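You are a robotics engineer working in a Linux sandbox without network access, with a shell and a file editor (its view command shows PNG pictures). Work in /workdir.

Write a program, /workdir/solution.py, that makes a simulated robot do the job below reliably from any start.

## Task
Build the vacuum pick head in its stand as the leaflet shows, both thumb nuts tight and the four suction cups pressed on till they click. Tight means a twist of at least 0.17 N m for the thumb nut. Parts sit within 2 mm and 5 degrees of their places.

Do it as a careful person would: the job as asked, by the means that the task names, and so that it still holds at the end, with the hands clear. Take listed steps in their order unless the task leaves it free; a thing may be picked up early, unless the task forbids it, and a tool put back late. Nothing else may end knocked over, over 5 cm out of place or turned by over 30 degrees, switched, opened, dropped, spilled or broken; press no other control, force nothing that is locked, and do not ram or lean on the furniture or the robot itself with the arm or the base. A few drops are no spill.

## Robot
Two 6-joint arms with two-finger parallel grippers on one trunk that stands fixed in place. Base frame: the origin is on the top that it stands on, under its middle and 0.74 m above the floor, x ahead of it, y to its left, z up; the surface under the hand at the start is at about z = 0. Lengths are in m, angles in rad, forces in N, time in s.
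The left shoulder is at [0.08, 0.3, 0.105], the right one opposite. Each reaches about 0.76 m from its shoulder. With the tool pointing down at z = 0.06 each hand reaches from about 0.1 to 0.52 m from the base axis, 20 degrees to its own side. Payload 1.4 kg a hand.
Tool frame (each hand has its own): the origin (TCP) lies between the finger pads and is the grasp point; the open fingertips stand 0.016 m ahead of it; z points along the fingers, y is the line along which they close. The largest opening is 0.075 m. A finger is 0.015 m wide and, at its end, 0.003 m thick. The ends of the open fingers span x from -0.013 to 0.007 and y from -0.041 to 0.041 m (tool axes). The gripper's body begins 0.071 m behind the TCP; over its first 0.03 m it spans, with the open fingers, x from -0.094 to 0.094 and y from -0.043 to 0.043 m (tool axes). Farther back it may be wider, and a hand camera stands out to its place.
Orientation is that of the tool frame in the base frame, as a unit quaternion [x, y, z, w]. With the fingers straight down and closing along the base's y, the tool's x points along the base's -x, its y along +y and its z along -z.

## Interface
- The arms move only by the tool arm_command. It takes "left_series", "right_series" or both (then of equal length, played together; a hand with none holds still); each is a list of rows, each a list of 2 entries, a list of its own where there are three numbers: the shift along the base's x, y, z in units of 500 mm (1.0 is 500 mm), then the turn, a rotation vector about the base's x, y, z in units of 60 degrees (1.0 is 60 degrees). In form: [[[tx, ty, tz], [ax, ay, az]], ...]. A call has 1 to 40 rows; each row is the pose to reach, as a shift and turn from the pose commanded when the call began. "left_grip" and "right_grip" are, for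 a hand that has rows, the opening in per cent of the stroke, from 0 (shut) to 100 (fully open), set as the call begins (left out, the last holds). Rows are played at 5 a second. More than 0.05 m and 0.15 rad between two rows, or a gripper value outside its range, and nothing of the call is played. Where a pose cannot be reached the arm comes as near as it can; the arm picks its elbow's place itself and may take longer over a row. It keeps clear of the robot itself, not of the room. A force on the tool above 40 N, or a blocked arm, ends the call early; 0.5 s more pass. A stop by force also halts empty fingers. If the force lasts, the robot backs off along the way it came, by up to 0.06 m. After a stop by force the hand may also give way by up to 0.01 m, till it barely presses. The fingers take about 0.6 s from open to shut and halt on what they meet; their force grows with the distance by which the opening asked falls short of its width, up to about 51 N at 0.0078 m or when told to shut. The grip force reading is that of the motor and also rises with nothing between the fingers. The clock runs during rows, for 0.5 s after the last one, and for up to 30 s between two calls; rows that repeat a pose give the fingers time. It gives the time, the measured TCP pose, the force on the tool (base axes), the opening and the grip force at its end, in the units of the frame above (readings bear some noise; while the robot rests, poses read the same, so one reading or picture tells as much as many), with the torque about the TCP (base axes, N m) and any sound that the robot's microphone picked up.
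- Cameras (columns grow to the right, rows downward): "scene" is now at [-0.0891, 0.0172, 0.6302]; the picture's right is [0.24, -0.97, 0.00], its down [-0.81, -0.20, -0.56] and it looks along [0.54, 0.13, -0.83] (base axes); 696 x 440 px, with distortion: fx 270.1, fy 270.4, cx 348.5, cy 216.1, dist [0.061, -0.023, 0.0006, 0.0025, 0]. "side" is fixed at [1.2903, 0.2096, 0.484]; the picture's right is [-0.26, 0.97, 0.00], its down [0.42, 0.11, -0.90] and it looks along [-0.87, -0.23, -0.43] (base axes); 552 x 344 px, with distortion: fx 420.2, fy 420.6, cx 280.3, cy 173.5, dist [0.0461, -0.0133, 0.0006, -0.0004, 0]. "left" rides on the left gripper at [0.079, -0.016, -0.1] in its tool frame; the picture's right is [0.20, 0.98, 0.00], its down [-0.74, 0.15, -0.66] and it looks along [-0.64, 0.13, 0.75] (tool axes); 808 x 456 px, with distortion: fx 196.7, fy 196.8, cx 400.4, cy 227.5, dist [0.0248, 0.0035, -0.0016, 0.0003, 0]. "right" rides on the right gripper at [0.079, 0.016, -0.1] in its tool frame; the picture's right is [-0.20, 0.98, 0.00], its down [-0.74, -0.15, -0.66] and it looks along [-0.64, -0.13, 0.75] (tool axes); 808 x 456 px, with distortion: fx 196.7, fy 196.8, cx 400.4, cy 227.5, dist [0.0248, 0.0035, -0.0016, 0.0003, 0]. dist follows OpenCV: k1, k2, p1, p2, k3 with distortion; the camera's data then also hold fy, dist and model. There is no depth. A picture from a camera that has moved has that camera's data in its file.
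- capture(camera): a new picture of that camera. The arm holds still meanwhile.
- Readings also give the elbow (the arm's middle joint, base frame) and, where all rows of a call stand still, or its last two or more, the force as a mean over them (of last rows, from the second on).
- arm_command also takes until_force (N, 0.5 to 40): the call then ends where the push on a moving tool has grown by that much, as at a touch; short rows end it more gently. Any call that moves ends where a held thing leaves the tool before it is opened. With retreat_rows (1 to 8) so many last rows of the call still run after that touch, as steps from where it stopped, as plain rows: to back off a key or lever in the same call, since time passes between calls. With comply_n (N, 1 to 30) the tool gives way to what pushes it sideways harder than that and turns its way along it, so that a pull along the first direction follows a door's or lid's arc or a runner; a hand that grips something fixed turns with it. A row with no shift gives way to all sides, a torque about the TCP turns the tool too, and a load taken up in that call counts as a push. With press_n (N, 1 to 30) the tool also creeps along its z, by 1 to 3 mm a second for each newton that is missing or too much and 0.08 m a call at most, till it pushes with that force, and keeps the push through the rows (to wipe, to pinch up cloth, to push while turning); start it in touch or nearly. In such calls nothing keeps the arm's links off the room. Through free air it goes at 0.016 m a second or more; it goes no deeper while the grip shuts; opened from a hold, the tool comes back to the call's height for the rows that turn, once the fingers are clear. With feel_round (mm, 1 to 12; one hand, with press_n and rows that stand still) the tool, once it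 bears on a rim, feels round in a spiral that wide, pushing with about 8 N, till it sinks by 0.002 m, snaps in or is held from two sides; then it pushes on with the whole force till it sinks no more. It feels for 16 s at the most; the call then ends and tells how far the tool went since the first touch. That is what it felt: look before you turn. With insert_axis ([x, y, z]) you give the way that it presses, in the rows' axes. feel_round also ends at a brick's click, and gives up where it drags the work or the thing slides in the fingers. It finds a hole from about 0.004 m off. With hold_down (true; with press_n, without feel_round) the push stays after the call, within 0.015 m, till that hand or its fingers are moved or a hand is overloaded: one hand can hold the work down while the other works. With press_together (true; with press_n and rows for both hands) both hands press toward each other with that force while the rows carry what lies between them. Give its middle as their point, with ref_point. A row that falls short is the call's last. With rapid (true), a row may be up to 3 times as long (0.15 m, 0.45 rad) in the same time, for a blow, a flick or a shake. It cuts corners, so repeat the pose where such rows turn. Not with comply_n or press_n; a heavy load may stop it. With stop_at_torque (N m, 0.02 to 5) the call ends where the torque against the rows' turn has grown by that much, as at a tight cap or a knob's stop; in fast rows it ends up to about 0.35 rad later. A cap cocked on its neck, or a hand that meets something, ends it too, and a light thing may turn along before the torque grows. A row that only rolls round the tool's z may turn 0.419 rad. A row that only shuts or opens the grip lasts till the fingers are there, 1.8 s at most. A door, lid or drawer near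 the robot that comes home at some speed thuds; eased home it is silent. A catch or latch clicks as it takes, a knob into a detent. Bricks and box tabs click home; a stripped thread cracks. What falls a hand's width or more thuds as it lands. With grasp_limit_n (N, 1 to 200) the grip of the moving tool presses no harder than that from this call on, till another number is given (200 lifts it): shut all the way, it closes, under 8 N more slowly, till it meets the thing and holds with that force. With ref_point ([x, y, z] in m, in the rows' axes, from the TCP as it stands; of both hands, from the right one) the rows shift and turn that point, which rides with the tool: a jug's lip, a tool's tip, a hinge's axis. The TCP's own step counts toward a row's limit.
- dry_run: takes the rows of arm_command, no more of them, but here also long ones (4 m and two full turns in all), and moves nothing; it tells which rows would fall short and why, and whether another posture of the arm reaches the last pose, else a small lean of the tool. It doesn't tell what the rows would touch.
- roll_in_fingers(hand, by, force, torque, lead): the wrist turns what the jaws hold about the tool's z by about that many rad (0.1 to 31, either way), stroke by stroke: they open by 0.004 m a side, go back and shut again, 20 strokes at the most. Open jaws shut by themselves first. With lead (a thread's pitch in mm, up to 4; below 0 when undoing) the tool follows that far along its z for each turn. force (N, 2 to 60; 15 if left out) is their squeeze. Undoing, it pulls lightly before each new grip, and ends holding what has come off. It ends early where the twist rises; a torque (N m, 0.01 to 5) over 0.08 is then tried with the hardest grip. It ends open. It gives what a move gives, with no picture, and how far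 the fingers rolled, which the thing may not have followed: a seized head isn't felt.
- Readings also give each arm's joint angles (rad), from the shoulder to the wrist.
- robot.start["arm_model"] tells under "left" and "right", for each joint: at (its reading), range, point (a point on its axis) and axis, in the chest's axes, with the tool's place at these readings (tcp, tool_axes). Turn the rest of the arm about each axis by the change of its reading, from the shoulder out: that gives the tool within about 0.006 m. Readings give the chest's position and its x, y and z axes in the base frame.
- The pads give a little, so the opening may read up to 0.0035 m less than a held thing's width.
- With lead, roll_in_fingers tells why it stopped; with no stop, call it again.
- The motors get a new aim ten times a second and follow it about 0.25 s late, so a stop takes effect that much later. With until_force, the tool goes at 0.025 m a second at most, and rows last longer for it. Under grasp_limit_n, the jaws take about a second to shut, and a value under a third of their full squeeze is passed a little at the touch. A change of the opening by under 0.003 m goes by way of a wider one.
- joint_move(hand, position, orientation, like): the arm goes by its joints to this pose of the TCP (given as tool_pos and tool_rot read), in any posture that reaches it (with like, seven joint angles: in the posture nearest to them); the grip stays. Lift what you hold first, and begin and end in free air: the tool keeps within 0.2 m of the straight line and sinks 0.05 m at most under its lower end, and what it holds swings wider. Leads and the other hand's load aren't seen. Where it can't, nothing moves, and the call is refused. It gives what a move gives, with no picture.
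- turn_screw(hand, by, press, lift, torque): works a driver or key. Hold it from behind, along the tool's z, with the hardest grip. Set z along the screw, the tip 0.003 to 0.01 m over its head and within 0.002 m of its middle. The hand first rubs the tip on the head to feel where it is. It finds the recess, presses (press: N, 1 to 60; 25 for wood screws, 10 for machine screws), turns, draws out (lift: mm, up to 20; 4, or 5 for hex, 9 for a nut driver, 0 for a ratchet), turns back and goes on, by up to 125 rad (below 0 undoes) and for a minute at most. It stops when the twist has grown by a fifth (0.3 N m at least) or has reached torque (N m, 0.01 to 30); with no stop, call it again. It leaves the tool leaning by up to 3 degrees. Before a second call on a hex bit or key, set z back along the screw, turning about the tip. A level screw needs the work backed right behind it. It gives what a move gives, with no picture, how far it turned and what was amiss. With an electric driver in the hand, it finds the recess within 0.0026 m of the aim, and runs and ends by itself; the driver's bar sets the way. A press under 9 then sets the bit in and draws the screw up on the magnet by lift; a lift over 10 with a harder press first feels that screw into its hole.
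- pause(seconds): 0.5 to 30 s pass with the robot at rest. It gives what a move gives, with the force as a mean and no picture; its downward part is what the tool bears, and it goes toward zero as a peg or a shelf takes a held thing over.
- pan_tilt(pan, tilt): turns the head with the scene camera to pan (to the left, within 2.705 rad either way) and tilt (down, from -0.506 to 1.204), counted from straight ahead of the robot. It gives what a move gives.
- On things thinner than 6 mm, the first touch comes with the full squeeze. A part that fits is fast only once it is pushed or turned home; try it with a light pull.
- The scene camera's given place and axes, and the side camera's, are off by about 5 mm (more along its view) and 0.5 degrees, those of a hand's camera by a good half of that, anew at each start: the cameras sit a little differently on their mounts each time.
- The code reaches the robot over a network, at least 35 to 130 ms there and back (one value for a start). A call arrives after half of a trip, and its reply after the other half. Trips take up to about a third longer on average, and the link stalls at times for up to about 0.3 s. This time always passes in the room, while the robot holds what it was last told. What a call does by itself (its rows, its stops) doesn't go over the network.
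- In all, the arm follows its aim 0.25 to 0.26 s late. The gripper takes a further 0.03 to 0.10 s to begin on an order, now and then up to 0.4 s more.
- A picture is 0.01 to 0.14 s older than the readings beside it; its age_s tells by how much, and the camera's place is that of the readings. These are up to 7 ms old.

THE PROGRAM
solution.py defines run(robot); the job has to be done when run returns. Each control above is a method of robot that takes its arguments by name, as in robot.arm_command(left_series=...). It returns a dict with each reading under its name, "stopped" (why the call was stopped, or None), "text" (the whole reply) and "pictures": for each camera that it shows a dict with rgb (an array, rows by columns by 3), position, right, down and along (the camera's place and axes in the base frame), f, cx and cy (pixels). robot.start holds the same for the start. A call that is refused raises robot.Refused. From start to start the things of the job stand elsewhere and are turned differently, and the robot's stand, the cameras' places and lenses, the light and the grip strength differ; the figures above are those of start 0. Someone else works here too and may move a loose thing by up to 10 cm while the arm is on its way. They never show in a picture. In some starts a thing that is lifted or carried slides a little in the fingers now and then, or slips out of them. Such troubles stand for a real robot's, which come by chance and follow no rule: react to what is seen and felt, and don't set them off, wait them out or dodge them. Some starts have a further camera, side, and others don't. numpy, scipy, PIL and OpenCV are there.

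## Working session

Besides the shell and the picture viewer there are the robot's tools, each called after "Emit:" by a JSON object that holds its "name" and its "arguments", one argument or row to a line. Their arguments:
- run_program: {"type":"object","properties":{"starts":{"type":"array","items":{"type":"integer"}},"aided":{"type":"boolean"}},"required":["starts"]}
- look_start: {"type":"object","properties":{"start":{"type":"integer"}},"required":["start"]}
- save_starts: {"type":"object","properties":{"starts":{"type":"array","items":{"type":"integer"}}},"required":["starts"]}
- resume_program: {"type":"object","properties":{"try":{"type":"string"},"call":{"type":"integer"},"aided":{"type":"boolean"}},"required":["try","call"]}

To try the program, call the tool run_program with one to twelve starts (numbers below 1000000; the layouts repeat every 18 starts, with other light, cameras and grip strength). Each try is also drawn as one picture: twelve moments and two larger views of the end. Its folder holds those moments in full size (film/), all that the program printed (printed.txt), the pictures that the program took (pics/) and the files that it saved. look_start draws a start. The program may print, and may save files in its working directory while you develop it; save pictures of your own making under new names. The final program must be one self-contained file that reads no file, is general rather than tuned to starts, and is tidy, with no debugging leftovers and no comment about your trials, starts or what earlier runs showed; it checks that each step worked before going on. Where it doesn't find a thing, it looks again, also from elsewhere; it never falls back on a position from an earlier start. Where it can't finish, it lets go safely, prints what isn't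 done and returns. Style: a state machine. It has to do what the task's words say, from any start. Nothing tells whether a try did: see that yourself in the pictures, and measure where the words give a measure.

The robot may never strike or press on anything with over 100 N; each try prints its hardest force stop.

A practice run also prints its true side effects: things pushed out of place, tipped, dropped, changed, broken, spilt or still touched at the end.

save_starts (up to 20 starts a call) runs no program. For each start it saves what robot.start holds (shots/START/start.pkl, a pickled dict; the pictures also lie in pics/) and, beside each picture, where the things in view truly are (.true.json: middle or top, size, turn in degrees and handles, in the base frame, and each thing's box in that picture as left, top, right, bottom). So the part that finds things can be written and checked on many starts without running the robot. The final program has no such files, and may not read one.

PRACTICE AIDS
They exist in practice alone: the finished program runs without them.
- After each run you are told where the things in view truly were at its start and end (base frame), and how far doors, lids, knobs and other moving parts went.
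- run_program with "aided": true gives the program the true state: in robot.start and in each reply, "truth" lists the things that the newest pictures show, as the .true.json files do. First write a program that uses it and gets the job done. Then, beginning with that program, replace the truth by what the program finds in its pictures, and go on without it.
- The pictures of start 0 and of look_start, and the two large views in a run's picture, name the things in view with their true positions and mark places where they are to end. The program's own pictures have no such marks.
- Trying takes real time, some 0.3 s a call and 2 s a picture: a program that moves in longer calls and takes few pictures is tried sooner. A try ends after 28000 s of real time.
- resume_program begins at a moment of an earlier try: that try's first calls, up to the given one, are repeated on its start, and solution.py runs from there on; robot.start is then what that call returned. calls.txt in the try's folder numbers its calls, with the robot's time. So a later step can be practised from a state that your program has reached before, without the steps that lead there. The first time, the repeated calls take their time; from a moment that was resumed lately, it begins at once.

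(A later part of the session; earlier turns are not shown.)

```bash
cd /workdir/dev; cat p_job.py
```

```text
# ---------------------------------------------------------------- the job

SEARCH_ORDER = ("leaflet", "stand", "plate rest", "board", "block", "bar rest", "nut", "nut")
NEEDED = {"bar": 1, "stem": 4, "plate": 1, "nut": 2, "cup": 4}
GRIP = {"bar": 200, "plate": 200, "stem": 30, "cup": 25, "nut": 30}                 # newtons
ENTRY = {"bar": 10, "plate": 42, "stem": SPIGOT, "cup": 10, "nut": 7}               # how high over its seat a part first meets it
HOME = {"bar": 4, "plate": 9, "stem": 5, "cup": 4, "nut": 3}                        # and under what height it is in
LEADING = {"bar": [(-90, 0, 0), (90, 0, 0)], "plate": [(-60, 0, 0), (60, 0, 0)],    # the points of it that have to line up
           "stem": [(0, 0, -SPIGOT)], "cup": [(0, 0, 0)], "nut": [(0, 0, 0)]}
PLAY = {"bar": 1.6, "plate": 1.4, "stem": 1.1, "cup": 1.4, "nut": 1.1}                # how far off it still finds its way in
PLATE_TOP = BAR_HEIGHT + FLANGE + PLATE_HEIGHT
TIGHT = 0.26                # N m, with a margin over what the task asks for
SWAY = 0.006                # to either side, in feeling for the stud
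MOST_TROUBLES = 9           # at any one step


class Seat:
    """A place for a part on another thing, or on the table."""

    def __init__(self, parent, local):
        self.parent, self.local = parent, local
        self.final = parent is not None and parent.root().kind == "stand"

    def pose(self):
        return self.local if self.parent is None else self.parent.pose() @ self.local

    def turned(self):
        return Seat(self.parent, self.local @ pose(rot_z(np.pi)))


class Job:
    """The state machine: each state is a method that returns the name of the next."""

    def __init__(self, robot):
        self.world = World(robot)
        self.seated, self.run_down, self.tight, self.shifted, self.troubles = [], [], [], [], 0
        self.hand = self.part = self.carry = self.hold = self.source = self.seat = self.heading = self.strokes = None
        self.spot, self.pushes, self.scouted, self.unseen, self.lowest, self.nuts_upset = np.zeros(3), [], [], 0, np.inf, False

    def step(self, state):
        try:
            return getattr(self, state)()
        except (Trouble, self.world.robot.Refused) as trouble:
            print(f"{state}: {trouble}")
            self.troubles += 1
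            return "recover" if self.troubles <= MOST_TROUBLES else "give_up"

    def advance(self, done):
        """Notes that a step has been done with the present part."""
        done.append(self.part)
        self.troubles, self.lowest = 0, np.inf
        for hand in self.world.hands.values():
            hand.shunned = []

    # Finding the things.

    def prepare(self):
        world = self.world
        for hand in world.hands.values():
            hand.calibrate(world.view(hand.side))
        for hand in world.hands.values():
            hand.take_command()
            fold(hand, np.r_[hand.q[0], PARKED["right"][1:]])
        fold(world.hands["left"], PARKED["left"])
        world.call("pan_tilt", pan=0.15, tilt=1.03)
        return "survey"

    def overviews(self):
        """Pictures of the table: by the head, and then by each hand from on high."""
        world = self.world
        for hand in world.hands.values():
            park(hand)
        yield world.overview()
        for hand, posture in product(world.hands.values(), LOOKOUTS):
            with suppress(Trouble):
                park(world.other(hand))
                travel(hand, posture, STROKE)
                yield world.overview(hand)

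    def cover(self, overview, root):
        for thing in self.world.things:
            if thing.root() is root:
                overview.cover(thing.shape, thing.pose())

    def find(self, overview, kind, thing):
        """Seeks a thing of this kind, which is new or else may have been moved; says whether it was found."""
        world = self.world
        loads = LOADS[kind] if thing is None else [(load.kind, load.pose_on_parent()) for load in world.loads(thing)]
        sure, T = overview.find(kind, loads, None if thing is None or kind == "nut" else thing.pose())
        print(" ", kind, round(sure, 2), T[:2, 3], round(yaw_of(T) / DEG))  # dev
        if sure < SURE:
            return False
        if thing is None:
            thing = world.add(kind, None, T, np.zeros(6))
            for load, local in loads:
                world.add(load, thing, local, spread_of(0.3, 0.3 * (load not in ROUND), 0, 0))
        thing.put(None, T, spread_of(4, 1.0 * (kind != "nut"), 0, 0))
        world.belief.tie(thing.slot, overview.slots, overview.slopes(T, world.belief.x))
        self.cover(overview, thing)
        return True

    def survey(self):
        """Finds whatever is still needed and hasn't been found, or may have been moved."""
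        world, sought = self.world, []
        for k, kind in enumerate(SEARCH_ORDER):
            thing = (world.all(kind) + [None, None])[SEARCH_ORDER[:k].count(kind)]
            if thing is None or thing.root().kind not in ("stand", "leaflet") and (kind == "nut" or world.loads(thing)):
                sought.append((kind, thing))
        for overview in self.overviews():
            for thing in world.things:
                if thing.parent is None and (thing.kind, thing) not in sought:
                    self.cover(overview, thing)
            sought = [(kind, thing) for kind, thing in sought if not self.find(overview, kind, thing)]
            if not sought:
                return "choose"
        if any(thing is None for _, thing in sought):
            raise Trouble("not found: " + ", ".join(kind for kind, _ in sought))
        return "choose"

    def scout(self):
        """Takes the hand's measure of the stand, before the hand has to pass close by it."""
        hand, stand = self.hand, self.world.one("stand")
        point, room = stand.pose()[:3, 3], Room(hand, parked=True)
        for back in (0, 0.1, 0.2):
            postures = [hand.joints_to(pose(tool_axes(heading, pitch * DEG), point + height * UP - back * rot_z(heading)[:, 0]), 0.04)
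                        for heading in headings_at(hand, point, 30)[3:6] for pitch, height in product((10, 25, 40), (0.13, 0.16))]
            postures = [q for q in postures if q is not None and room.risk(q, STROKE) < 2]
            if postures:
                break
        park(self.world.other(hand))
        travel(hand, min(postures, key=lambda q: strain_of(q) + room.risk(q, STROKE) + hand.distrust(q), default=None))
        self.see(stand, doubt=12)
        self.scouted.append(hand)
        return "choose"

    # Deciding what comes next.

    def done(self, kind):
        return [part for part in self.seated if part.kind == kind]

    def free_places(self, kind, places, height):
        """The seats along the bar that have no such part yet, the farthest from the robot first."""
        bar = self.world.one("bar")
        seats = [Seat(bar, place(x, height)) for x in places]
        seats = [s for s in seats if all(norm((part.pose() - s.pose())[:2, 3]) > 0.01 for part in self.done(kind))]
        return sorted(seats, key=lambda seat: -norm(seat.pose()[:2, 3] - (0, -0.1)))

    def choose(self):
        """The leaflet's order; the plate rocks on the stems, so both nuts are run down before either is tightened."""
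        world, nuts, self.hand = self.world, self.done("nut"), None
        if not self.done("bar"):
            return self.plan("bar", Seat(world.one("stand"), place(0, POCKET_FLOOR)))
        if len(self.done("stem")) < 4:
            return self.plan("stem", self.free_places("stem", HOLES, BAR_HEIGHT)[0])
        if not self.done("plate"):
            return self.plan("plate", Seat(world.one("bar"), place(0, BAR_HEIGHT + FLANGE)))
        waiting = [nut for nut in nuts if nut not in self.run_down]
        if not waiting and len(nuts) < 2:
            return self.plan("nut", self.free_places("nut", STUDS, PLATE_TOP + THREAD_START)[-1])
        if len(self.tight) < 2:
            self.part = (waiting or [nut for nut in nuts if nut not in self.tight])[-1]
            return "reach_nut"
        if len(self.done("cup")) < 4:
            return self.plan("cup", self.free_places("cup", HOLES, BAR_HEIGHT + STEM_BODY)[0])
        return "finish"

    def plan(self, kind, seat):
        """Picks the part of this kind that is easiest to carry to the seat; one that lies askew on the stand goes first."""
        goals = [seat.pose()] if kind in ROUND else [seat.pose(), seat.turned().pose()]
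        parts, carries = [part for part in self.world.all(kind) if part not in self.seated], []
        for part in [part for part in parts if part.root().kind == "stand"] or parts:
            if all(carry.cost > 3 for carry in carries):
                carries.append(Carry(self.world, part, goals))
                if kind not in ROUND and part.root().kind.endswith("rest") and part not in self.shifted and carries[0].cost > 5:
                    carries.append(Shift(self.world, part, goals, carries[0].cost))
        carry = min(carries, key=lambda c: c.cost, default=None)
        if carry is not None and kind in STANDING and carry.cost > 5 and carry.part not in self.shifted:
            relay = Relay(self.world, carry.part, goals, carry.cost)
            if relay.cost < carry.cost:
                carry, seat = relay, Seat(None, relay.stop)
        if carry is None or carry.cost == np.inf:
            raise Trouble(f"no hand can carry the {kind}")
        self.carry, self.hand, self.part, self.seat, self.world.heard = carry, carry.hand, carry.part, seat, ""
        g = carry.grasp  # dev
        print("carry", kind, carry.hand.side, round(carry.cost, 2), (g.at / MM).round(), round(g.pitch / DEG), round(g.cost, 1), g.square, type(carry).__name__, round(carries[0].cost, 1))  # dev
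        return "approach" if self.hand in self.scouted else "scout"

    # Taking a part.

    def see(self, *things, doubt=4, hanging=False):
        shown = self.world.look(self.hand, *things, doubt=doubt, hanging=hanging)
        self.unseen = 0 if shown else self.unseen + 1
        if not shown:
            raise Trouble(f"the {things[0].kind} isn't where it was thought to be")

    def line_up(self, thing, goal, points, tolerance):
        """Looks and corrects till these points of the tool are at their places at the goal."""
        hand = self.hand
        for _ in range(3):
            self.see(thing)
            near = hand.off(goal(), points) < 2.5 * tolerance
            if hand.settle(goal(), points, tolerance, 3) and near:
                return
        if hand.off(goal(), points) > tolerance + 0.0015:
            raise Trouble("the hand doesn't come to its place")

    def pinch(self, width, force, rows=4):
        self.hand.grip(0, force, rows)
        if not width - 0.005 < self.hand.width < width + 0.004:
            raise Trouble("the fingers don't hold the part as they should")

    def approach(self):
        world, hand, part, carry = self.world, self.hand, self.part, self.carry
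        grasp, lift, opening = carry.grasp, LIFT[part.kind], carry.grasp.width + SPARE_OPENING
        park(world.other(hand))
        high = hand.joints_to(carry.tool(0.065), 0.04)
        clear = high is not None and Room(hand).risk(high, opening) + hand.distrust(high) < 1.5
        travel(hand, high if clear else hand.joints_to(carry.tool(lift)), opening)
        if self.nuts_upset and part.kind == "nut" and part.parent is None and tilt_of(part.pose()) < TIPPED / 2:
            if world.finds_tipped(hand, part):
                return "choose"
        if part.root().kind != "stand":
            part.root().doubt(2)
        self.see(part, doubt=12)
        if clear:
            hand.move(carry.tool(lift - 0.003), 0.06)
            self.see(part)
        hand.settle(carry.tool(lift - 0.006), [grasp.tip], 0.002, 2)
        hand.move(carry.tool(0.001))
        self.line_up(part, carry.tool, [grasp.tip], 0.0012)
        return "shift" if isinstance(carry, Shift) else "take"

    def drag(self, tool, force):
        """Moves the hand to this pose, with a force for the friction of what it moves along."""
        hand = self.hand
        way = (tool - hand.pose())[:3, 3] * (1, 1, 0)
        hand.move(tool, 0.02, learn=False, effort=force * (way / norm(way) + 0.5 * UP * (hand.width < self.carry.pinch.width + 0.004))
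                  @ hand.slopes(self.carry.pinch.tip)[:3])

    def shift(self):
        """Turns the part with the open fingers, then pinches its end and draws it nearer."""
        hand, part, shift, rest = self.hand, self.part, self.carry, self.part.parent
        self.shifted.append(part)
        if not np.allclose(shift.turned, part.local):
            self.drag(shift.pinch.tool(rest.pose() @ shift.turned), 0.2 * WEIGHTS[part.kind])
        self.pinch(shift.pinch.width, 20)
        self.drag(shift.pinch.tool(rest.pose() @ shift.drawn), 0.4 * WEIGHTS[part.kind])
        hand.relax()
        hand.grip(shift.pinch.width + SPARE_OPENING)
        local = inverse(rest.pose()) @ hand.pose() @ inverse(shift.pinch.tool(pose()))
        part.put(rest, flat_pose(*local[:2, 3], yaw_of(local), part.local[2, 3]), spread_of(4, 3, 0, 0))
        rest.doubt(3)
        hand.move(shift.pinch.above(hand.pose(), LIFT[part.kind], True))
        self.see(part, rest, doubt=12)
        return "choose"

    def take(self):
        hand, part, grasp = self.hand, self.part, self.carry.grasp
        self.pinch(grasp.width, GRIP[part.kind])
        self.world.look(hand, part, doubt=0)
        if part.root().kind != "stand":
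            self.source = Seat(part.parent, part.pose_on_parent())
        self.attach()
        clear = part.pose()[2, 3] + LIFT[part.kind]
        hand.move(grasp.above(hand.pose(), LIFT[part.kind], True))
        part.doubt(0.5)
        self.hoist(clear, 4)
        return "bring"

    def hoist(self, height, doubt):
        """Raises the hand till the part is seen to hang at this height."""
        for seen in (False, True):
            short = height - self.part.pose()[2, 3]
            if short > 0.008:
                self.hand.rise(short)
            if short > 0.008 or not seen:
                self.see(self.part, doubt=doubt, hanging=True)

    def attach(self):
        """The part now goes with the hand; the pads have drawn it to their middle and, lying flat, squared it."""
        hand, part, grasp = self.hand, self.part, self.carry.grasp
        local = inverse(hand.pose()) @ part.pose()
        across = np.array([0, 1.0, 0]) - local[1, 2] * local[:3, 2] if part.kind in ROUND else local[:3, 1] * np.sign(local[1, 1])
        R = rot_of(np.cross(across / norm(across), (0, 1, 0)) * grasp.square) @ local[:3, :3]
        part.put(hand, pose(R, apply(local, grasp.at) * (1, 0, 1) - R @ grasp.at), spread_of(1.5, 4) * (not grasp.square))
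        part.doubt(1, 1.0)
        hand.held, hand.weight, self.hold = part, WEIGHTS[part.kind], Hold(grasp, part)

    # Putting it in its seat.

    def goal(self, height=0.0):
< truncated lines 293-342 >
...(), PLAY[self.part.kind] * MM
        grid = np.mgrid[-5:5.1:0.25, -5:5.1:0.25, :1].reshape(3, -1).T * size
        own = grid @ rot_z(heading_of(hand.pose())) / size
        odds = sum(share * np.exp(-0.5 * np.sum((own / spread) ** 2, axis=1)) for share, spread in ((1, 1.4), (0.15, (3.5, 1.6, 1))))

        def catch(spot):
            return np.exp(-(np.linalg.norm((grid - spot)[:, :2], axis=1) / size) ** 4)

        for readings in tries:
            spots = [(apply(hand.pose_at(q), points) - apply(self.goal(), points)).mean(0) + self.spot for q in readings]
            odds *= 1 - 0.85 * np.max([catch(spot) for spot in spots], axis=0)
        return max(grid, key=lambda spot: catch(spot) @ odds)

    def home(self):
        """The height under which the part is in its seat."""
        return (HOME[self.part.kind] if self.seat.final else 3) * MM

    def insert(self):
        hand, entry, tries = self.hand, ENTRY[self.part.kind] * MM, []
        for _ in range(8):
            if not tries or self.heights().max() > self.home():
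                hand.nudge(self.goal(entry + 0.004), self.points())
                self.line_up(self.part, lambda: self.goal(entry + 0.003), self.points(), 0.9 * PLAY[self.part.kind] * MM)
            self.pushes = []
            if self.lower():
                return "press" if self.part.kind == "cup" and self.seat.final else "release"
            lowest = min(height for height, _ in self.pushes)
            tries.append([q for height, q in self.pushes if height < lowest + 0.002])
            hand.move(self.goal(entry + 0.007))
            self.part.doubt(0.7)
            self.see(self.part, hanging=True)
            self.spot = self.next_spot(tries)
            print("  spot", (self.spot / MM).round(1))  # dev
        raise Trouble(f"the {self.part.kind} doesn't go into its seat")

    def clicked(self):
        return self.part.kind == "cup" and "snap" in self.world.heard

    def stirring(self, height, radius):
        """Poses that take the part once round a circle at this height; a long part is also swivelled."""
        swivel = radius / 0.12 * (self.part.kind not in ROUND)
        return [turned_about(shifted(self.goal(height), radius * rot_z(a)[:, 0]), self.seat.pose()[:3, 3], swivel * np.sin(2 * a))
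                for a in np.linspace(0, 2 * np.pi, 13) if radius]

    def push(self, force, step=0.004, stir=0.0):
        """One step down with this force behind it, after stirring the part round so wide a circle; gives how far it sank."""
        hand, before = self.hand, self.heights().mean()
        if force:
            path = hand.readings(self.stirring(before - 0.002, stir) + [self.goal(before - step)])
            hand.follow(path, hold=1, learn=False, effort=-force * hand.slopes(self.points().mean(0))[2])
        else:
            hand.nudge(self.goal(before - step), self.points(), height=0.6, learn=False)
        self.pushes.append((self.heights().mean(), hand.q + hand.slack))
        print("   push", force, stir, (self.heights() / MM).round(1))  # dev
        return before - self.heights().mean()

    def sink(self, rim, home):
        """Lets the part down till it stops; where it catches, pushes harder, and under the rim also stirs it."""
        caught = 0
        for _ in range(40):
            stir = min(caught - 1.5, 3.5) * MM if caught > 2 else 0.0
            sank = self.push(2 * min(caught, 2), 0.006 if self.part.kind == "plate" else 0.004, stir)
            caught = caught + 1 if sank < 0.001 else min(caught, 1) if sank > 0.003 else caught
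            top = self.heights().max()
            if self.clicked() or caught > (1 if top < home - 0.001 else 6 if top < rim else 2):
                return

    def lower(self):
        """Says whether the part could be let down into its seat."""
        rim, home = (ENTRY[self.part.kind] - 3) * MM, self.home()
        for _ in range(2):
            self.sink(rim, home)
            self.part.doubt(0.5)
            self.world.look(self.hand, self.part)
            print("  depth", (self.heights() / MM).round(1))  # dev
            if self.clicked() or not home <= self.heights().max() < rim:
                break
        if self.part.kind == "nut" and self.seat.final:
            return self.heights().max() < 2 * home and self.on_stud(rim, home)
        return self.clicked() or self.heights().max() < home

    def leeway(self):
        """How far the part goes along when the hand sways lightly from side to side."""
        hand, here, ends = self.hand, self.hand.pose(), []
        for side in (1, -1, 0):
            hand.move(shifted(here, side * SWAY * here[:3, 1]), learn=False)
            ends.append(apply(hand.pose(), self.points())[0] @ here[:3, 1])
        print("  leeway", round((ends[0] - ends[1]) / MM, 1), (self.heights() / MM).round(1))  # dev
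        return ends[0] - ends[1]

    def on_stud(self, rim, home):
        """Feels whether the stud holds the nut from the sides, and the nut sinks no farther."""
        for _ in range(3):
            before, held = self.heights().max(), self.leeway() < 0.9 * SWAY
            self.sink(rim, home)
            if before - self.heights().max() < 0.002:
                return held
        return False

    def press(self):
        for force, stir in ((5, 0), (8, 0), (11, 0), (11, 0.001), (14, 0), (17, 0), (20, 0)):
            if not self.clicked():
                self.push(force, 0.002, stir)
        if not self.clicked():
            raise Trouble("the cup doesn't click")
        return "release"

    def open_up(self):
        hand = self.hand
        hand.weight = 0.0
        hand.relax()
        hand.grip(hand.width + SPARE_OPENING)
        hand.held = None

    def release(self):
        world, hand, part, seat = self.world, self.hand, self.part, self.seat
        self.open_up()
        part.put(seat.parent, seat.local, spread_of(1.0, 0.5, 1.5, 1))
        world.look(hand, part, doubt=0)
        hand.rise(HOVER[part.kind])
        self.see(part, doubt=0)
        error = world.belief.x[part.slot]
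        print("seated", part.kind, error * 1000)  # dev
        if seat.final:
            points = np.array(LEADING[part.kind]) * MM
            rise = (apply(small_pose(error), points) - points)[:, 2]
            if not self.clicked() and (np.abs(rise).max() > 0.004 or norm(error[3:5]) > 8 * DEG):
                raise Trouble(f"the {part.kind} hasn't stayed in its seat")
            play = flat_pose(error[0], error[1], error[5]) if part.kind == "bar" else pose()
            part.put(seat.parent, seat.local @ play, spread_of(0.4, 0.15, 0.6 if part.kind == "nut" else 0.1, 0.1))
            self.advance(self.seated)
        elif isinstance(self.carry, Relay):
            self.shifted.append(part)
        return "choose"

    # Turning the nuts.

    def clearance(self):
        """How high the nut stands over the plate."""
        return self.part.pose_on_parent()[2, 3] - PLATE_TOP * MM

    def reach_nut(self):
        world, nut = self.world, self.part
        strokes = self.strokes = Strokes(world, nut, shifted(nut.pose(), -self.clearance() * UP))
        hand = self.hand = strokes.hand
        print("strokes", hand.side, round(strokes.grasp.pitch / DEG), round(strokes.first / DEG), round(strokes.last / DEG), round(strokes.easiest / DEG), strokes.opening)  # dev
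        park(world.other(hand))
        travel(hand, hand.joints_to(strokes.tool(strokes.easiest, 0.022)), strokes.opening)
        self.see(nut, doubt=0)
        hand.settle(strokes.tool(strokes.easiest, 0.018), [strokes.grasp.tip], 0.002, 2)
        hand.move(strokes.tool(strokes.easiest, 0.001))
        self.line_up(nut, lambda: strokes.tool(strokes.easiest), [strokes.grasp.tip], 0.0015)
        return "tighten" if nut in self.run_down else "screw"

    def swing_to(self, heading):
        """Takes the open fingers round the nut; where they end too low, they are centred before they rise past its head."""
        hand, strokes, tip = self.hand, self.strokes, [self.strokes.grasp.tip]
        if not hand.aim_known:
            hand.grip(strokes.opening, 200, 1)
            hand.take_command()
        hand.follow([hand.q + hand.slack] * 2 + strokes.path(heading, lift=strokes.lift), hold=1, width=strokes.opening, grasp_limit_n=200)
        height = hand.miss(strokes.tool(heading), tip)[0, 2]
        if height < -0.002:
            hand.settle(strokes.tool(heading, height), tip, 0.0035, 2, 0.6)
        hand.settle(strokes.tool(heading), tip, 0.0025, 2, 1)

    def stroke(self, angle, force, pace, torque):
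        """Grips the nut and turns it by this angle at most; gives how far, and whether it met that torque."""
        hand, nut, strokes = self.hand, self.part, self.strokes
        heading = min(strokes.first, max(strokes.last + angle, strokes.easiest + angle / 2))
        self.swing_to(heading)
        if not hand.settle(strokes.tool(heading), [strokes.grasp.tip], 0.0045, 2, 1):
            raise Trouble("the fingers don't come round the nut")
        self.pinch(0.024, force, 2 + force // 20)
        start = strokes.heading()
        free = hand.follow(strokes.path(max(start - angle, strokes.last), pace, THREAD_LEAD * MM), hold=2, learn=False, stop_at_torque=torque)
        turned = start - strokes.heading()
        nut.local = shifted(nut.local, -min(THREAD_LEAD * MM * turned / (2 * np.pi), max(self.clearance(), 0)) * UP)
        self.world.belief.loosen(nut.slot[2:3], [0.06 * MM])
        print("   stroke", free, round(turned / DEG), round(self.clearance() / MM, 2), force)  # dev
        return turned, not free

    def screw(self):
        """Runs the nut down till it is just clear of the plate."""
        in_all, unwatched, stops = 0.0, 0.0, 0
        while stops < 4 and in_all < 20 * np.pi:
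            angle = (self.clearance() - 0.0008) / (THREAD_LEAD * MM) * 2 * np.pi
            if angle < 0.5 or stops > 1 and self.clearance() < 0.002:
                self.advance(self.run_down)
                return "tighten" if len(self.run_down) == 2 else "leave_nut"
            turned, stopped = self.stroke(angle, 20, 0.125, 0.13)
            in_all, unwatched, stops = in_all + max(turned, 0.3), unwatched + turned, (stops + 1) * stopped
            if stopped or unwatched > min(5.0, angle - 0.6):
                self.see(self.part, doubt=0)
                unwatched = 0.0
                if self.clearance() < self.lowest - 0.001:
                    self.lowest, self.troubles = self.clearance(), 0
        raise Trouble("the nut doesn't go down")

    def tighten(self):
        """Turns the nut slowly in a firm grip till, in a fresh grip too, it stands against the torque."""
        stops = 0
        for _ in range(30):
            turned, stopped = self.stroke(60 * DEG, 42, 0.035, TIGHT)
            stops = (stops + 1) * stopped
            if stops > (1 if turned < 9 * DEG else 3):
                return "leave_nut"
        raise Trouble("the nut doesn't get tight")

    def leave_nut(self):
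        hand, strokes = self.hand, self.strokes
        hand.relax()
        self.swing_to(strokes.easiest)
        hand.move(strokes.tool(strokes.easiest, 0.022))
        self.see(self.part, doubt=0)
        print("nut at", round(self.clearance() / MM, 2))  # dev
        if len(self.run_down) == 2:
            if self.clearance() > 0.002:
                raise Trouble("the nut has stopped short of the plate")
            self.advance(self.tight)
        return "choose"

    # When something has gone wrong.

    def recover(self):
        """Gets the hand clear and goes on from where that leaves the job."""
        hand, part = self.hand, self.part
        if hand is None:
            return "survey"
        self.nuts_upset |= part.kind == "nut"
        if not hand.aim_known:
            hand.take_command()
        if hand.bound_for is not None:
            hand.shunned.append(hand.bound_for)
        if hand.held is None:
            return "withdraw"
        if hand.width < 0.6 * self.hold.width - 0.002:
            return "miss"
        if self.seat.final and self.clicked():
            return "release"
        below = min(self.seat.pose(), self.source.pose(), key=lambda T: norm((T - part.pose())[:2, 3]))
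        part.doubt(2)
        self.hoist(below[2, 3] + HOVER[part.kind] + 0.02 * self.unseen, 8)
        if self.troubles % 3 == 0:
            self.seat = self.refuge()
        return "bring"

    def refuge(self):
        """Where to set the held part down so as to take it anew: where it came from, or else on the open table."""
        seats = [self.source] + [Seat(None, spot) for spot in free_spots(self.world, self.part)]
        cost, seat, _ = min(map(self.way_to, seats), key=lambda way: way[0])
        return seat if cost < np.inf else self.seat

    def withdraw(self):
        """Gets the empty hand clear; a nut that is missed on the stand again and again is then sought on the table."""
        hand, part = self.hand, self.part
        hand.relax()
        hand.grip(max(hand.width, NUT_OPENINGS[0] if part.kind in ROUND else 0.05))
        if hand.pose()[2, 3] < 0.15:
            hand.rise(0.04)
        if part.kind == "nut" and self.unseen > 2 and part not in self.run_down:
            part.put(None, flat_pose(*part.pose()[:2, 3], 0), spread_of(4, 0, 0, 0))
            self.seated = [other for other in self.seated if other is not part]
        self.hand = None
        return "survey"

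    def miss(self):
        """The part has left the fingers."""
        hand, part = self.hand, self.part
        hand.held, hand.weight = None, 0.0
        part.put(self.source.parent, self.source.local, spread_of(3, 2, 0, 0))
        hand.grip(self.hold.width + SPARE_OPENING)
        self.world.look(hand, part, doubt=12)
        self.world.view("scene")  # dev
        return "withdraw"

    def give_up(self):
        """Sets down what is held and says what isn't done."""
        hand = self.hand
        if hand is not None and hand.held is not None:
            with suppress(Trouble, self.world.robot.Refused):
                for _ in range(40):
                    height = hand.pose()[2, 3]
                    hand.move(shifted(hand.pose(), -0.008 * UP), learn=False)
                    if height - hand.pose()[2, 3] < 0.002:
                        break
            with suppress(Trouble, self.world.robot.Refused):
                self.open_up()
                hand.rise(0.04)
        left = [f"{count - len(self.done(kind))} {kind} to fit" for kind, count in NEEDED.items() if len(self.done(kind)) < count]
        print("Not done:", ", ".join(left + [f"{2 - len(self.tight)} nut to tighten"] * (len(self.tight) < 2)))
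        return "finish"

    def finish(self):
        for hand in self.world.hands.values():
            with suppress(Trouble, self.world.robot.Refused):
                park(hand)
        return None


def run(robot):
    job, state = Job(robot), "prepare"
    while state:
        state = job.step(state)
```

```bash
cd /workdir/dev; cat p_hand.py; sed -n '/^class Strokes/,$p' p_grasp.py; grep -n "NUT_OPENINGS" p_*.py
```

```text
# ---------------------------------------------------------------- moving a hand

OFFSET_SPREAD = np.array([0.012, 0.012, 0.012, 0.03, 0.035, 0.06])      # of the motors' zeros
WANDER_SPREAD = np.array([0.0015, 0.0013, 0.0013, 0.004, 0.0025, 0.0025])   # of what changes with the posture
BACKLASH = np.array([0.002, 0, 0, 0, 0.002, 0.0025])
STIFFNESS = np.array([80.0, 80, 80, 10, 10, 10])
FRICTION = np.array([0.0048, 0.0055, 0.003, 0.0085, 0.0117, 0.0107])    # as the lag that overcomes it
LOADED_FRICTION = np.array([0.0017, 0.0017, 0.0018, 0.007, 0.007, 0.007])     # the same, for each N m
SCATTER = np.array([0.002, 0.003, 0.0045, 0.0035, 0.002, 0.002])        # of where a joint comes to rest
WIDEST_LEAD = 0.07          # an arm that rests much farther than this from its aim counts as blocked
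JOINT_SETS = [np.flatnonzero(bits) for bits in np.mgrid[(slice(2),) * 6].reshape(6, -1).T[1:]]


class Trouble(Exception):
    """A step that didn't work."""


class Lag:
    """What has been learnt of each soft joint's bias and friction, beyond their usual values."""

    def __init__(self):
        self.state = np.zeros((6, 2))
        self.cov = np.tile(np.diag([0.003, 0.002]) ** 2, (6, 1, 1))

    def fade(self, keep):
        self.state *= keep
        self.cov = keep ** 2 * self.cov + (1 - keep ** 2) * Lag().cov

    def learn(self, joint, direction, miss):
        row, cov = np.array([1, direction]), self.cov[joint]
        gain = cov @ row / (row @ cov @ row + SCATTER[joint] ** 2)
        self.state[joint] = np.clip(self.state[joint] + gain * np.clip(miss, -0.012, 0.012), (-0.02, -0.006), (0.02, 0.008))
        self.cov[joint] = cov - np.outer(gain, row @ cov)


class Hand:
    """One arm: where it truly is, and moves that make up for its soft joints."""

    def __init__(self, world, side):
        self.world, self.side, belief = world, side, world.belief
        self.foot_slot = belief.add(spread_of(3, 0.1, 2, 0.9))
        self.offset_slot, self.wander_slot = belief.add(OFFSET_SPREAD), belief.add(WANDER_SPREAD)
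        self.mount_slot = belief.add(spread_of(2.3, 0.25))
        self.slots = np.r_[self.foot_slot, self.offset_slot, self.wander_slot, self.mount_slot]
        self.nominal_mount = camera_mount(side)
        self.q, self.slack = np.delete(world.reply[side + "_joint angles"], 2), np.zeros(6)
        self.aim, self.aim_known, self.lag = self.q.copy(), False, Lag()
        self.held, self.weight, self.bound_for, self.shunned = None, 0.0, None, []
        self.read(world.reply)

    # Where it is.

    def read(self, reply):
        self.width = reply[self.side + "_width"]
        self.force, self.moment = np.array(reply[self.side + "_contact_force"]), np.array(reply[self.side + "_moment"])  # dev
        q = np.delete(reply[self.side + "_joint angles"], 2)
        J = jacobian(self.side, q)[:3]
        miss = reply[self.side + "_tool_pos"] - forward(self.side, q)[:3, 3]
        self.set_joints(q + J.T @ np.linalg.solve(J @ J.T + 0.01 * np.eye(3), miss))

    def read_camera(self, view):
        q = joints_for(self.side, view.told @ inverse(self.nominal_mount), -0.1)
        if q is not None and np.abs(q - self.q).max() < 0.05:
            self.set_joints(q)

    def set_joints(self, q):
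        step, belief = np.abs(q - self.q).max(), self.world.belief
        self.slack = np.clip(self.slack - (q - self.q), -BACKLASH, BACKLASH)
        belief.fade(self.wander_slot, np.exp(-step / 0.1), WANDER_SPREAD)
        belief.loosen(self.offset_slot, 0.3 * WANDER_SPREAD * np.sqrt(step))
        self.lag.fade(np.exp(-step / 6 - norm((forward(self.side, q) - forward(self.side, self.q))[:3, 3]) / 0.6))
        self.q = q

    def errors(self, x):
        x = self.world.belief.x if x is None else x
        base = pose(p=base_of(self.side))
        return base @ small_pose(x[self.foot_slot]) @ inverse(base), x[self.offset_slot] + x[self.wander_slot]

    def pose(self, x=None):
        foot, offsets = self.errors(x)
        return foot @ forward(self.side, self.q + self.slack + offsets)

    def pose_at(self, q):
        foot, offsets = self.errors(None)
        return foot @ forward(self.side, q + offsets)

    def joints_to(self, T, margin=0.02):
        """The readings at which the tool truly has this pose, or None."""
        foot, offsets = self.errors(None)
        q = joints_for(self.side, inverse(foot) @ T, margin - 0.1)
        if q is None or (q - offsets < LOW + margin).any() or (q - offsets > HIGH - margin).any() or q[2] < 0.3 + 2 * margin:
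            return None
        return q - offsets

    def mount(self, x=None):
        return self.nominal_mount @ small_pose((self.world.belief.x if x is None else x)[self.mount_slot])

    def camera(self):
        return self.pose() @ self.mount()

    def load(self):
        """Balls that fill what the hand holds, in the tool's frame."""
        return None if self.held is None else moved_balls(self.held.pose_on_parent(), self.held.balls())

    def calibrate(self, view):
        """Finds how the camera sits on the gripper from the outline of the open fingers."""
        belief = self.world.belief
        fit = Fit(view, [gripper_shape(self.width)], lambda x: [inverse(self.mount(x))], belief.x, belief.cov,
                  active=self.mount_slot)
        if fit.support()[0] > 0.7:
            belief.x, belief.cov = fit.x, fit.cov
        return fit.support()[0] > 0.7

    def slopes(self, point, q=None):
        """How a point of the tool shifts, and the tool turns, with each joint."""
        q = (self.q if q is None else q) + self.errors(None)[1]
        J, lever = jacobian(self.side, q), forward(self.side, q)[:3, :3] @ point
        return np.vstack([J[:3] + np.cross(J[3:].T, lever).T, J[3:]])

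    def distrust(self, q):
        """A cost for postures like those in which the present step has failed."""
        return sum(5 * np.exp(-(norm(q - other) / 0.45) ** 2) for other in self.shunned)

    def miss(self, T, points):
        """How far these points of the tool are from where they would be at pose T."""
        return apply(self.pose(), points) - apply(T, points)

    # How it moves.

    def leads(self, q, effort=None):
        """How far each aim must lead its joint to bear the load and give an effort, and to overcome friction."""
        torques = np.zeros(6) if effort is None else effort.copy()
        if self.weight:
            torques += self.weight * self.slopes(self.held.pose_on_parent()[:3, 3], q)[2]
        friction = FRICTION + LOADED_FRICTION * np.abs(torques + own_torques(self.side, q))
        return torques / STIFFNESS + self.lag.state[:, 0], friction + self.lag.state[:, 1]

    def take_command(self):
        """Makes the pose that the arm is commanded to known exactly."""
        T = forward(self.side, self.aim)
        with suppress(self.world.robot.Refused):
            self.world.call("joint_move", hand=self.side, position=T[:3, 3].tolist(),
                            orientation=Rotation.from_matrix(T[:3, :3]).as_quat().tolist(), like=np.insert(self.aim, 2, 0).tolist())
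            self.aim_known = True

    def rows(self, aims):
        start = forward(self.side, self.aim)
        steps = [difference(forward(self.side, aim), start) for aim in aims]
        return [[(s[:3] / 0.5).tolist(), (s[3:] / (60 * DEG)).tolist()] for s in steps]

    def send(self, aims, width=None, **options):
        """Plays these aims of the joints as rows; says whether to their end, and not to the torque asked for or a little short."""
        fine, last = [], self.aim
        for aim in aims:
            aim = np.clip(aim, LOW + 0.005, HIGH - 0.005)
            aim[2] = max(aim[2], 0.27)
            step = difference(forward(self.side, aim), forward(self.side, last))
            count = int(max(norm(step[:3]) / 0.042, norm(step[3:]) / 0.14)) + 1
            fine += list(np.linspace(last, aim, count + 1)[1:])
            last = aim
        if width is not None:
            options[self.side + "_grip"] = float(np.clip(100 * width / STROKE, 0, 100))
        for first in range(0, len(fine), 40):
            options[self.side + "_series"] = self.rows(fine[first:first + 40])
            reply = self.world.call("arm_command", **options)
            self.aim = fine[first:first + 40][-1]
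            if reply["stopped"] or "out of reach" in reply["text"]:
                short = norm(difference(forward(self.side, fine[-1]), forward(self.side, self.q))[:3])
                self.aim, self.aim_known = self.q + self.leads(self.q)[0], False
                if "torque grew" in reply["text"]:
                    return False
                if reply["stopped"] or short > 0.01 or "stop_at_torque" in options:
                    raise Trouble(reply["stopped"] or "the arm can't get there")
                self.take_command()
                return False
        return True

    def follow(self, path, hold=2, learn=True, effort=None, **options):
        """Leads the joints along a path of readings, each aim ahead of its joint by the friction."""
        last, aims = self.q + self.slack, []
        bias, friction = self.leads(self.q, effort)
        direction = np.clip((self.aim - self.q - bias) / friction, -0.8, 0.8)
        travel, slack = np.zeros(6), self.slack
        for q in path:
            step = q - last
            direction = np.clip(direction + step / 0.0005, -1, 1)
            travel = np.where(step * travel >= 0, travel + step, step)
            slack = np.clip(slack - step, -BACKLASH, BACKLASH)
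            bias, friction = self.leads(q, effort)
            aims.append(q - slack + bias + friction * direction)
            last = q
        rests = aims[-1:] * hold
        if norm(difference(forward(self.side, aims[-1]), forward(self.side, last))[:3]) > WIDEST_LEAD:
            rests = [aims[-1], aims[-1] - 1.3 * friction * direction * (direction * bias > 0)]
        if not self.send(aims + rests, **options):
            return False
        for j in np.flatnonzero(np.abs(travel) > 0.0015) if learn else ():
            side = np.sign(travel[j])
            miss = aims[-1][j] - self.q[j] - bias[j] - friction[j] * side
            if (self.q[j] - last[j] + travel[j]) * side > 0.005 + BACKLASH[j] or miss * side > 0:
                self.lag.learn(j, side, miss)
        return True

    def readings(self, poses):
        path = [self.joints_to(T, 0.0) for T in poses]
        if any(q is None for q in path):
            raise Trouble("a pose is out of reach")
        return path

    def line(self, T, speed=0.04):
        """Readings along the straight way to a true pose."""
        start = self.pose()
        way = difference(T, start)
        shares = np.linspace(0, 1, int(max(norm(way[:3]) / (0.2 * speed), norm(way[3:]) / 0.1)) + 2)[1:]
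        return self.readings(pose(rot_of(t * way[3:]) @ start[:3, :3], start[:3, 3] + t * way[:3]) for t in shares)

    def move(self, T, speed=0.04, **options):
        return self.follow(self.line(T, speed), **options)

    def rise(self, height):
        """Goes straight up by this height; where the tool can't keep its lean on the way, the lean gives."""
        try:
            path = self.line(shifted(self.pose(), height * UP))
        except Trouble:
            step = np.linalg.pinv(self.slopes(np.zeros(3))[:3]) @ (height * UP)
            path = list(np.linspace(self.q, self.q + step, 7)[1:])
        self.follow(path)

    def nudge(self, T, points, height=0.4, lever=0.04, **options):
        """A short move towards pose T by just those joints that bring these points of the tool nearest to their places.

        An error in height counts by the given share, and one in angle as if at the lever's end."""
        weights = np.tile([1, 1, height], len(points)) / np.sqrt(len(points))
        slopes = [self.slopes(point) for point in points]
        A = np.vstack([weights[:, None] * np.vstack([J[:3] for J in slopes]), lever * slopes[0][3:]])
        wanted = np.r_[-weights * self.miss(T, points).ravel(), lever * difference(T, self.pose())[3:]]
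        scatter, options_left = ((A * SCATTER) ** 2).sum(0), []
        for joints in JOINT_SETS:
            step = np.zeros(6)
            step[joints] = np.linalg.solve(A[:, joints].T @ A[:, joints] + 0.0003 * np.eye(len(joints)), A[:, joints].T @ wanted)
            options_left.append((norm(A @ step - wanted) ** 2 + 0.6 * scatter[joints].sum(), step))
        step = min(options_left, key=lambda option: option[0])[1]
        shares = np.linspace(0, 1, min(int(np.abs(step).max() / 0.006), 3) + 2)[1:]
        return self.follow([self.q + self.slack + share * step for share in shares], hold=1, **options)

    def off(self, T, points, height=0.4):
        return np.linalg.norm(self.miss(T, points) * (1, 1, height), axis=1).max()

    def settle(self, T, points, tolerance, tries=5, height=0.4):
        """Moves in free air till these points of the tool are within the tolerance of their places at pose T."""
        for _ in range(tries):
            if self.off(T, points, height) < tolerance:
                return True
            self.nudge(T, points, height)
        return self.off(T, points, height) < tolerance

    def relax(self):
        """Takes away whatever effort the arm makes."""
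        self.follow([self.q + self.slack], hold=0, learn=False)

    def grip(self, width, force=200, rows=2):
        self.send([self.aim] * rows, width, grasp_limit_n=force)
class Strokes:
    """The best hand, lean and range of headings for turning a nut on its stud."""

    def __init__(self, world, nut, seat):
        self.nut, self.worth = nut, 0.0
        for hand, pitch in product(world.hands.values(), np.r_[0:56:5] * DEG):
            grasp = Grasp((0, 0, min(7 + 6 * pitch, 11.5)), 24, pitch)
            room, run, ease = Room(hand, but=[nut], parked=True), [], np.cos(pitch)
            for heading in headings_at(hand, seat[:3, 3], 5) if STROKE_ANGLE * ease > 1.2 * self.worth else ():
                q = hand.joints_to(grasp.tool(seat, heading), 0.05)
                cost = np.inf if q is None or q[2] < 0.72 else strain_of(q) + room.risk(q, 0.028, 0.05)
                run = (run + [(heading, cost + hand.distrust(q))])[-round(STROKE_ANGLE / (5 * DEG)) - 1:] if cost < 4 else []
                worth = (run[-1][0] - run[0][0]) * ease / (1 + 0.2 * np.mean([c for _, c in run])) if len(run) > 3 else 0
                if worth > self.worth:
                    self.worth, self.hand, self.grasp, self.first, self.last = worth, hand, grasp, run[-1][0], run[0][0]
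                    self.easiest = min(run[3:], key=lambda item: item[1])[0]
        if not self.worth:
            raise Trouble("no hand can turn the nut")
        room = Room(self.hand, but=[nut], parked=True)
        postures = [self.hand.joints_to(self.grasp.tool(seat, heading)) for heading in np.linspace(self.last, self.first, 12)]
        narrow, wide = (np.min([room.gaps(q, width) for q in postures if q is not None], axis=0) for width in NUT_OPENINGS)
        self.opening = NUT_OPENINGS[int((wide > np.minimum(narrow - 0.001, 0.007))[:2].all())]
        self.lift = np.clip(0.016 - narrow[1], 0.003, 0.01)

    def tool(self, heading, height=0.0):
        return shifted(self.grasp.tool(self.nut.pose(), heading), height * UP)

    def heading(self):
        return self.easiest + wrap(heading_of(self.hand.pose()) - self.easiest)

    def path(self, end, pace=0.125, lead=0.0, lift=0.0):
        """Readings for a swing round the nut to this heading, following a thread of this lead or else lifted on the way."""
        start = self.heading()
        headings = np.linspace(start, end, int(abs(end - start) / pace) + 2)
        tools = [self.tool(h, lift + lead * (h - start) / (2 * np.pi)) for h in headings]
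        return self.hand.readings(tools + [self.tool(end, share * lift) for share in (0.6, 0.3, 0)] if lift else tools[1:])
p_grasp.py:4:SPARE_OPENING, NUT_OPENINGS, STROKE_ANGLE = 0.012, (0.034, 0.041), 170 * DEG
p_grasp.py:201:        narrow, wide = (np.min([room.gaps(q, width) for q in postures if q is not None], axis=0) for width in NUT_OPENINGS)
p_grasp.py:202:        self.opening = NUT_OPENINGS[int((wide > np.minimum(narrow - 0.001, 0.007))[:2].all())]
p_job.py:599:        hand.grip(max(hand.width, NUT_OPENINGS[0] if part.kind in ROUND else 0.05))
```

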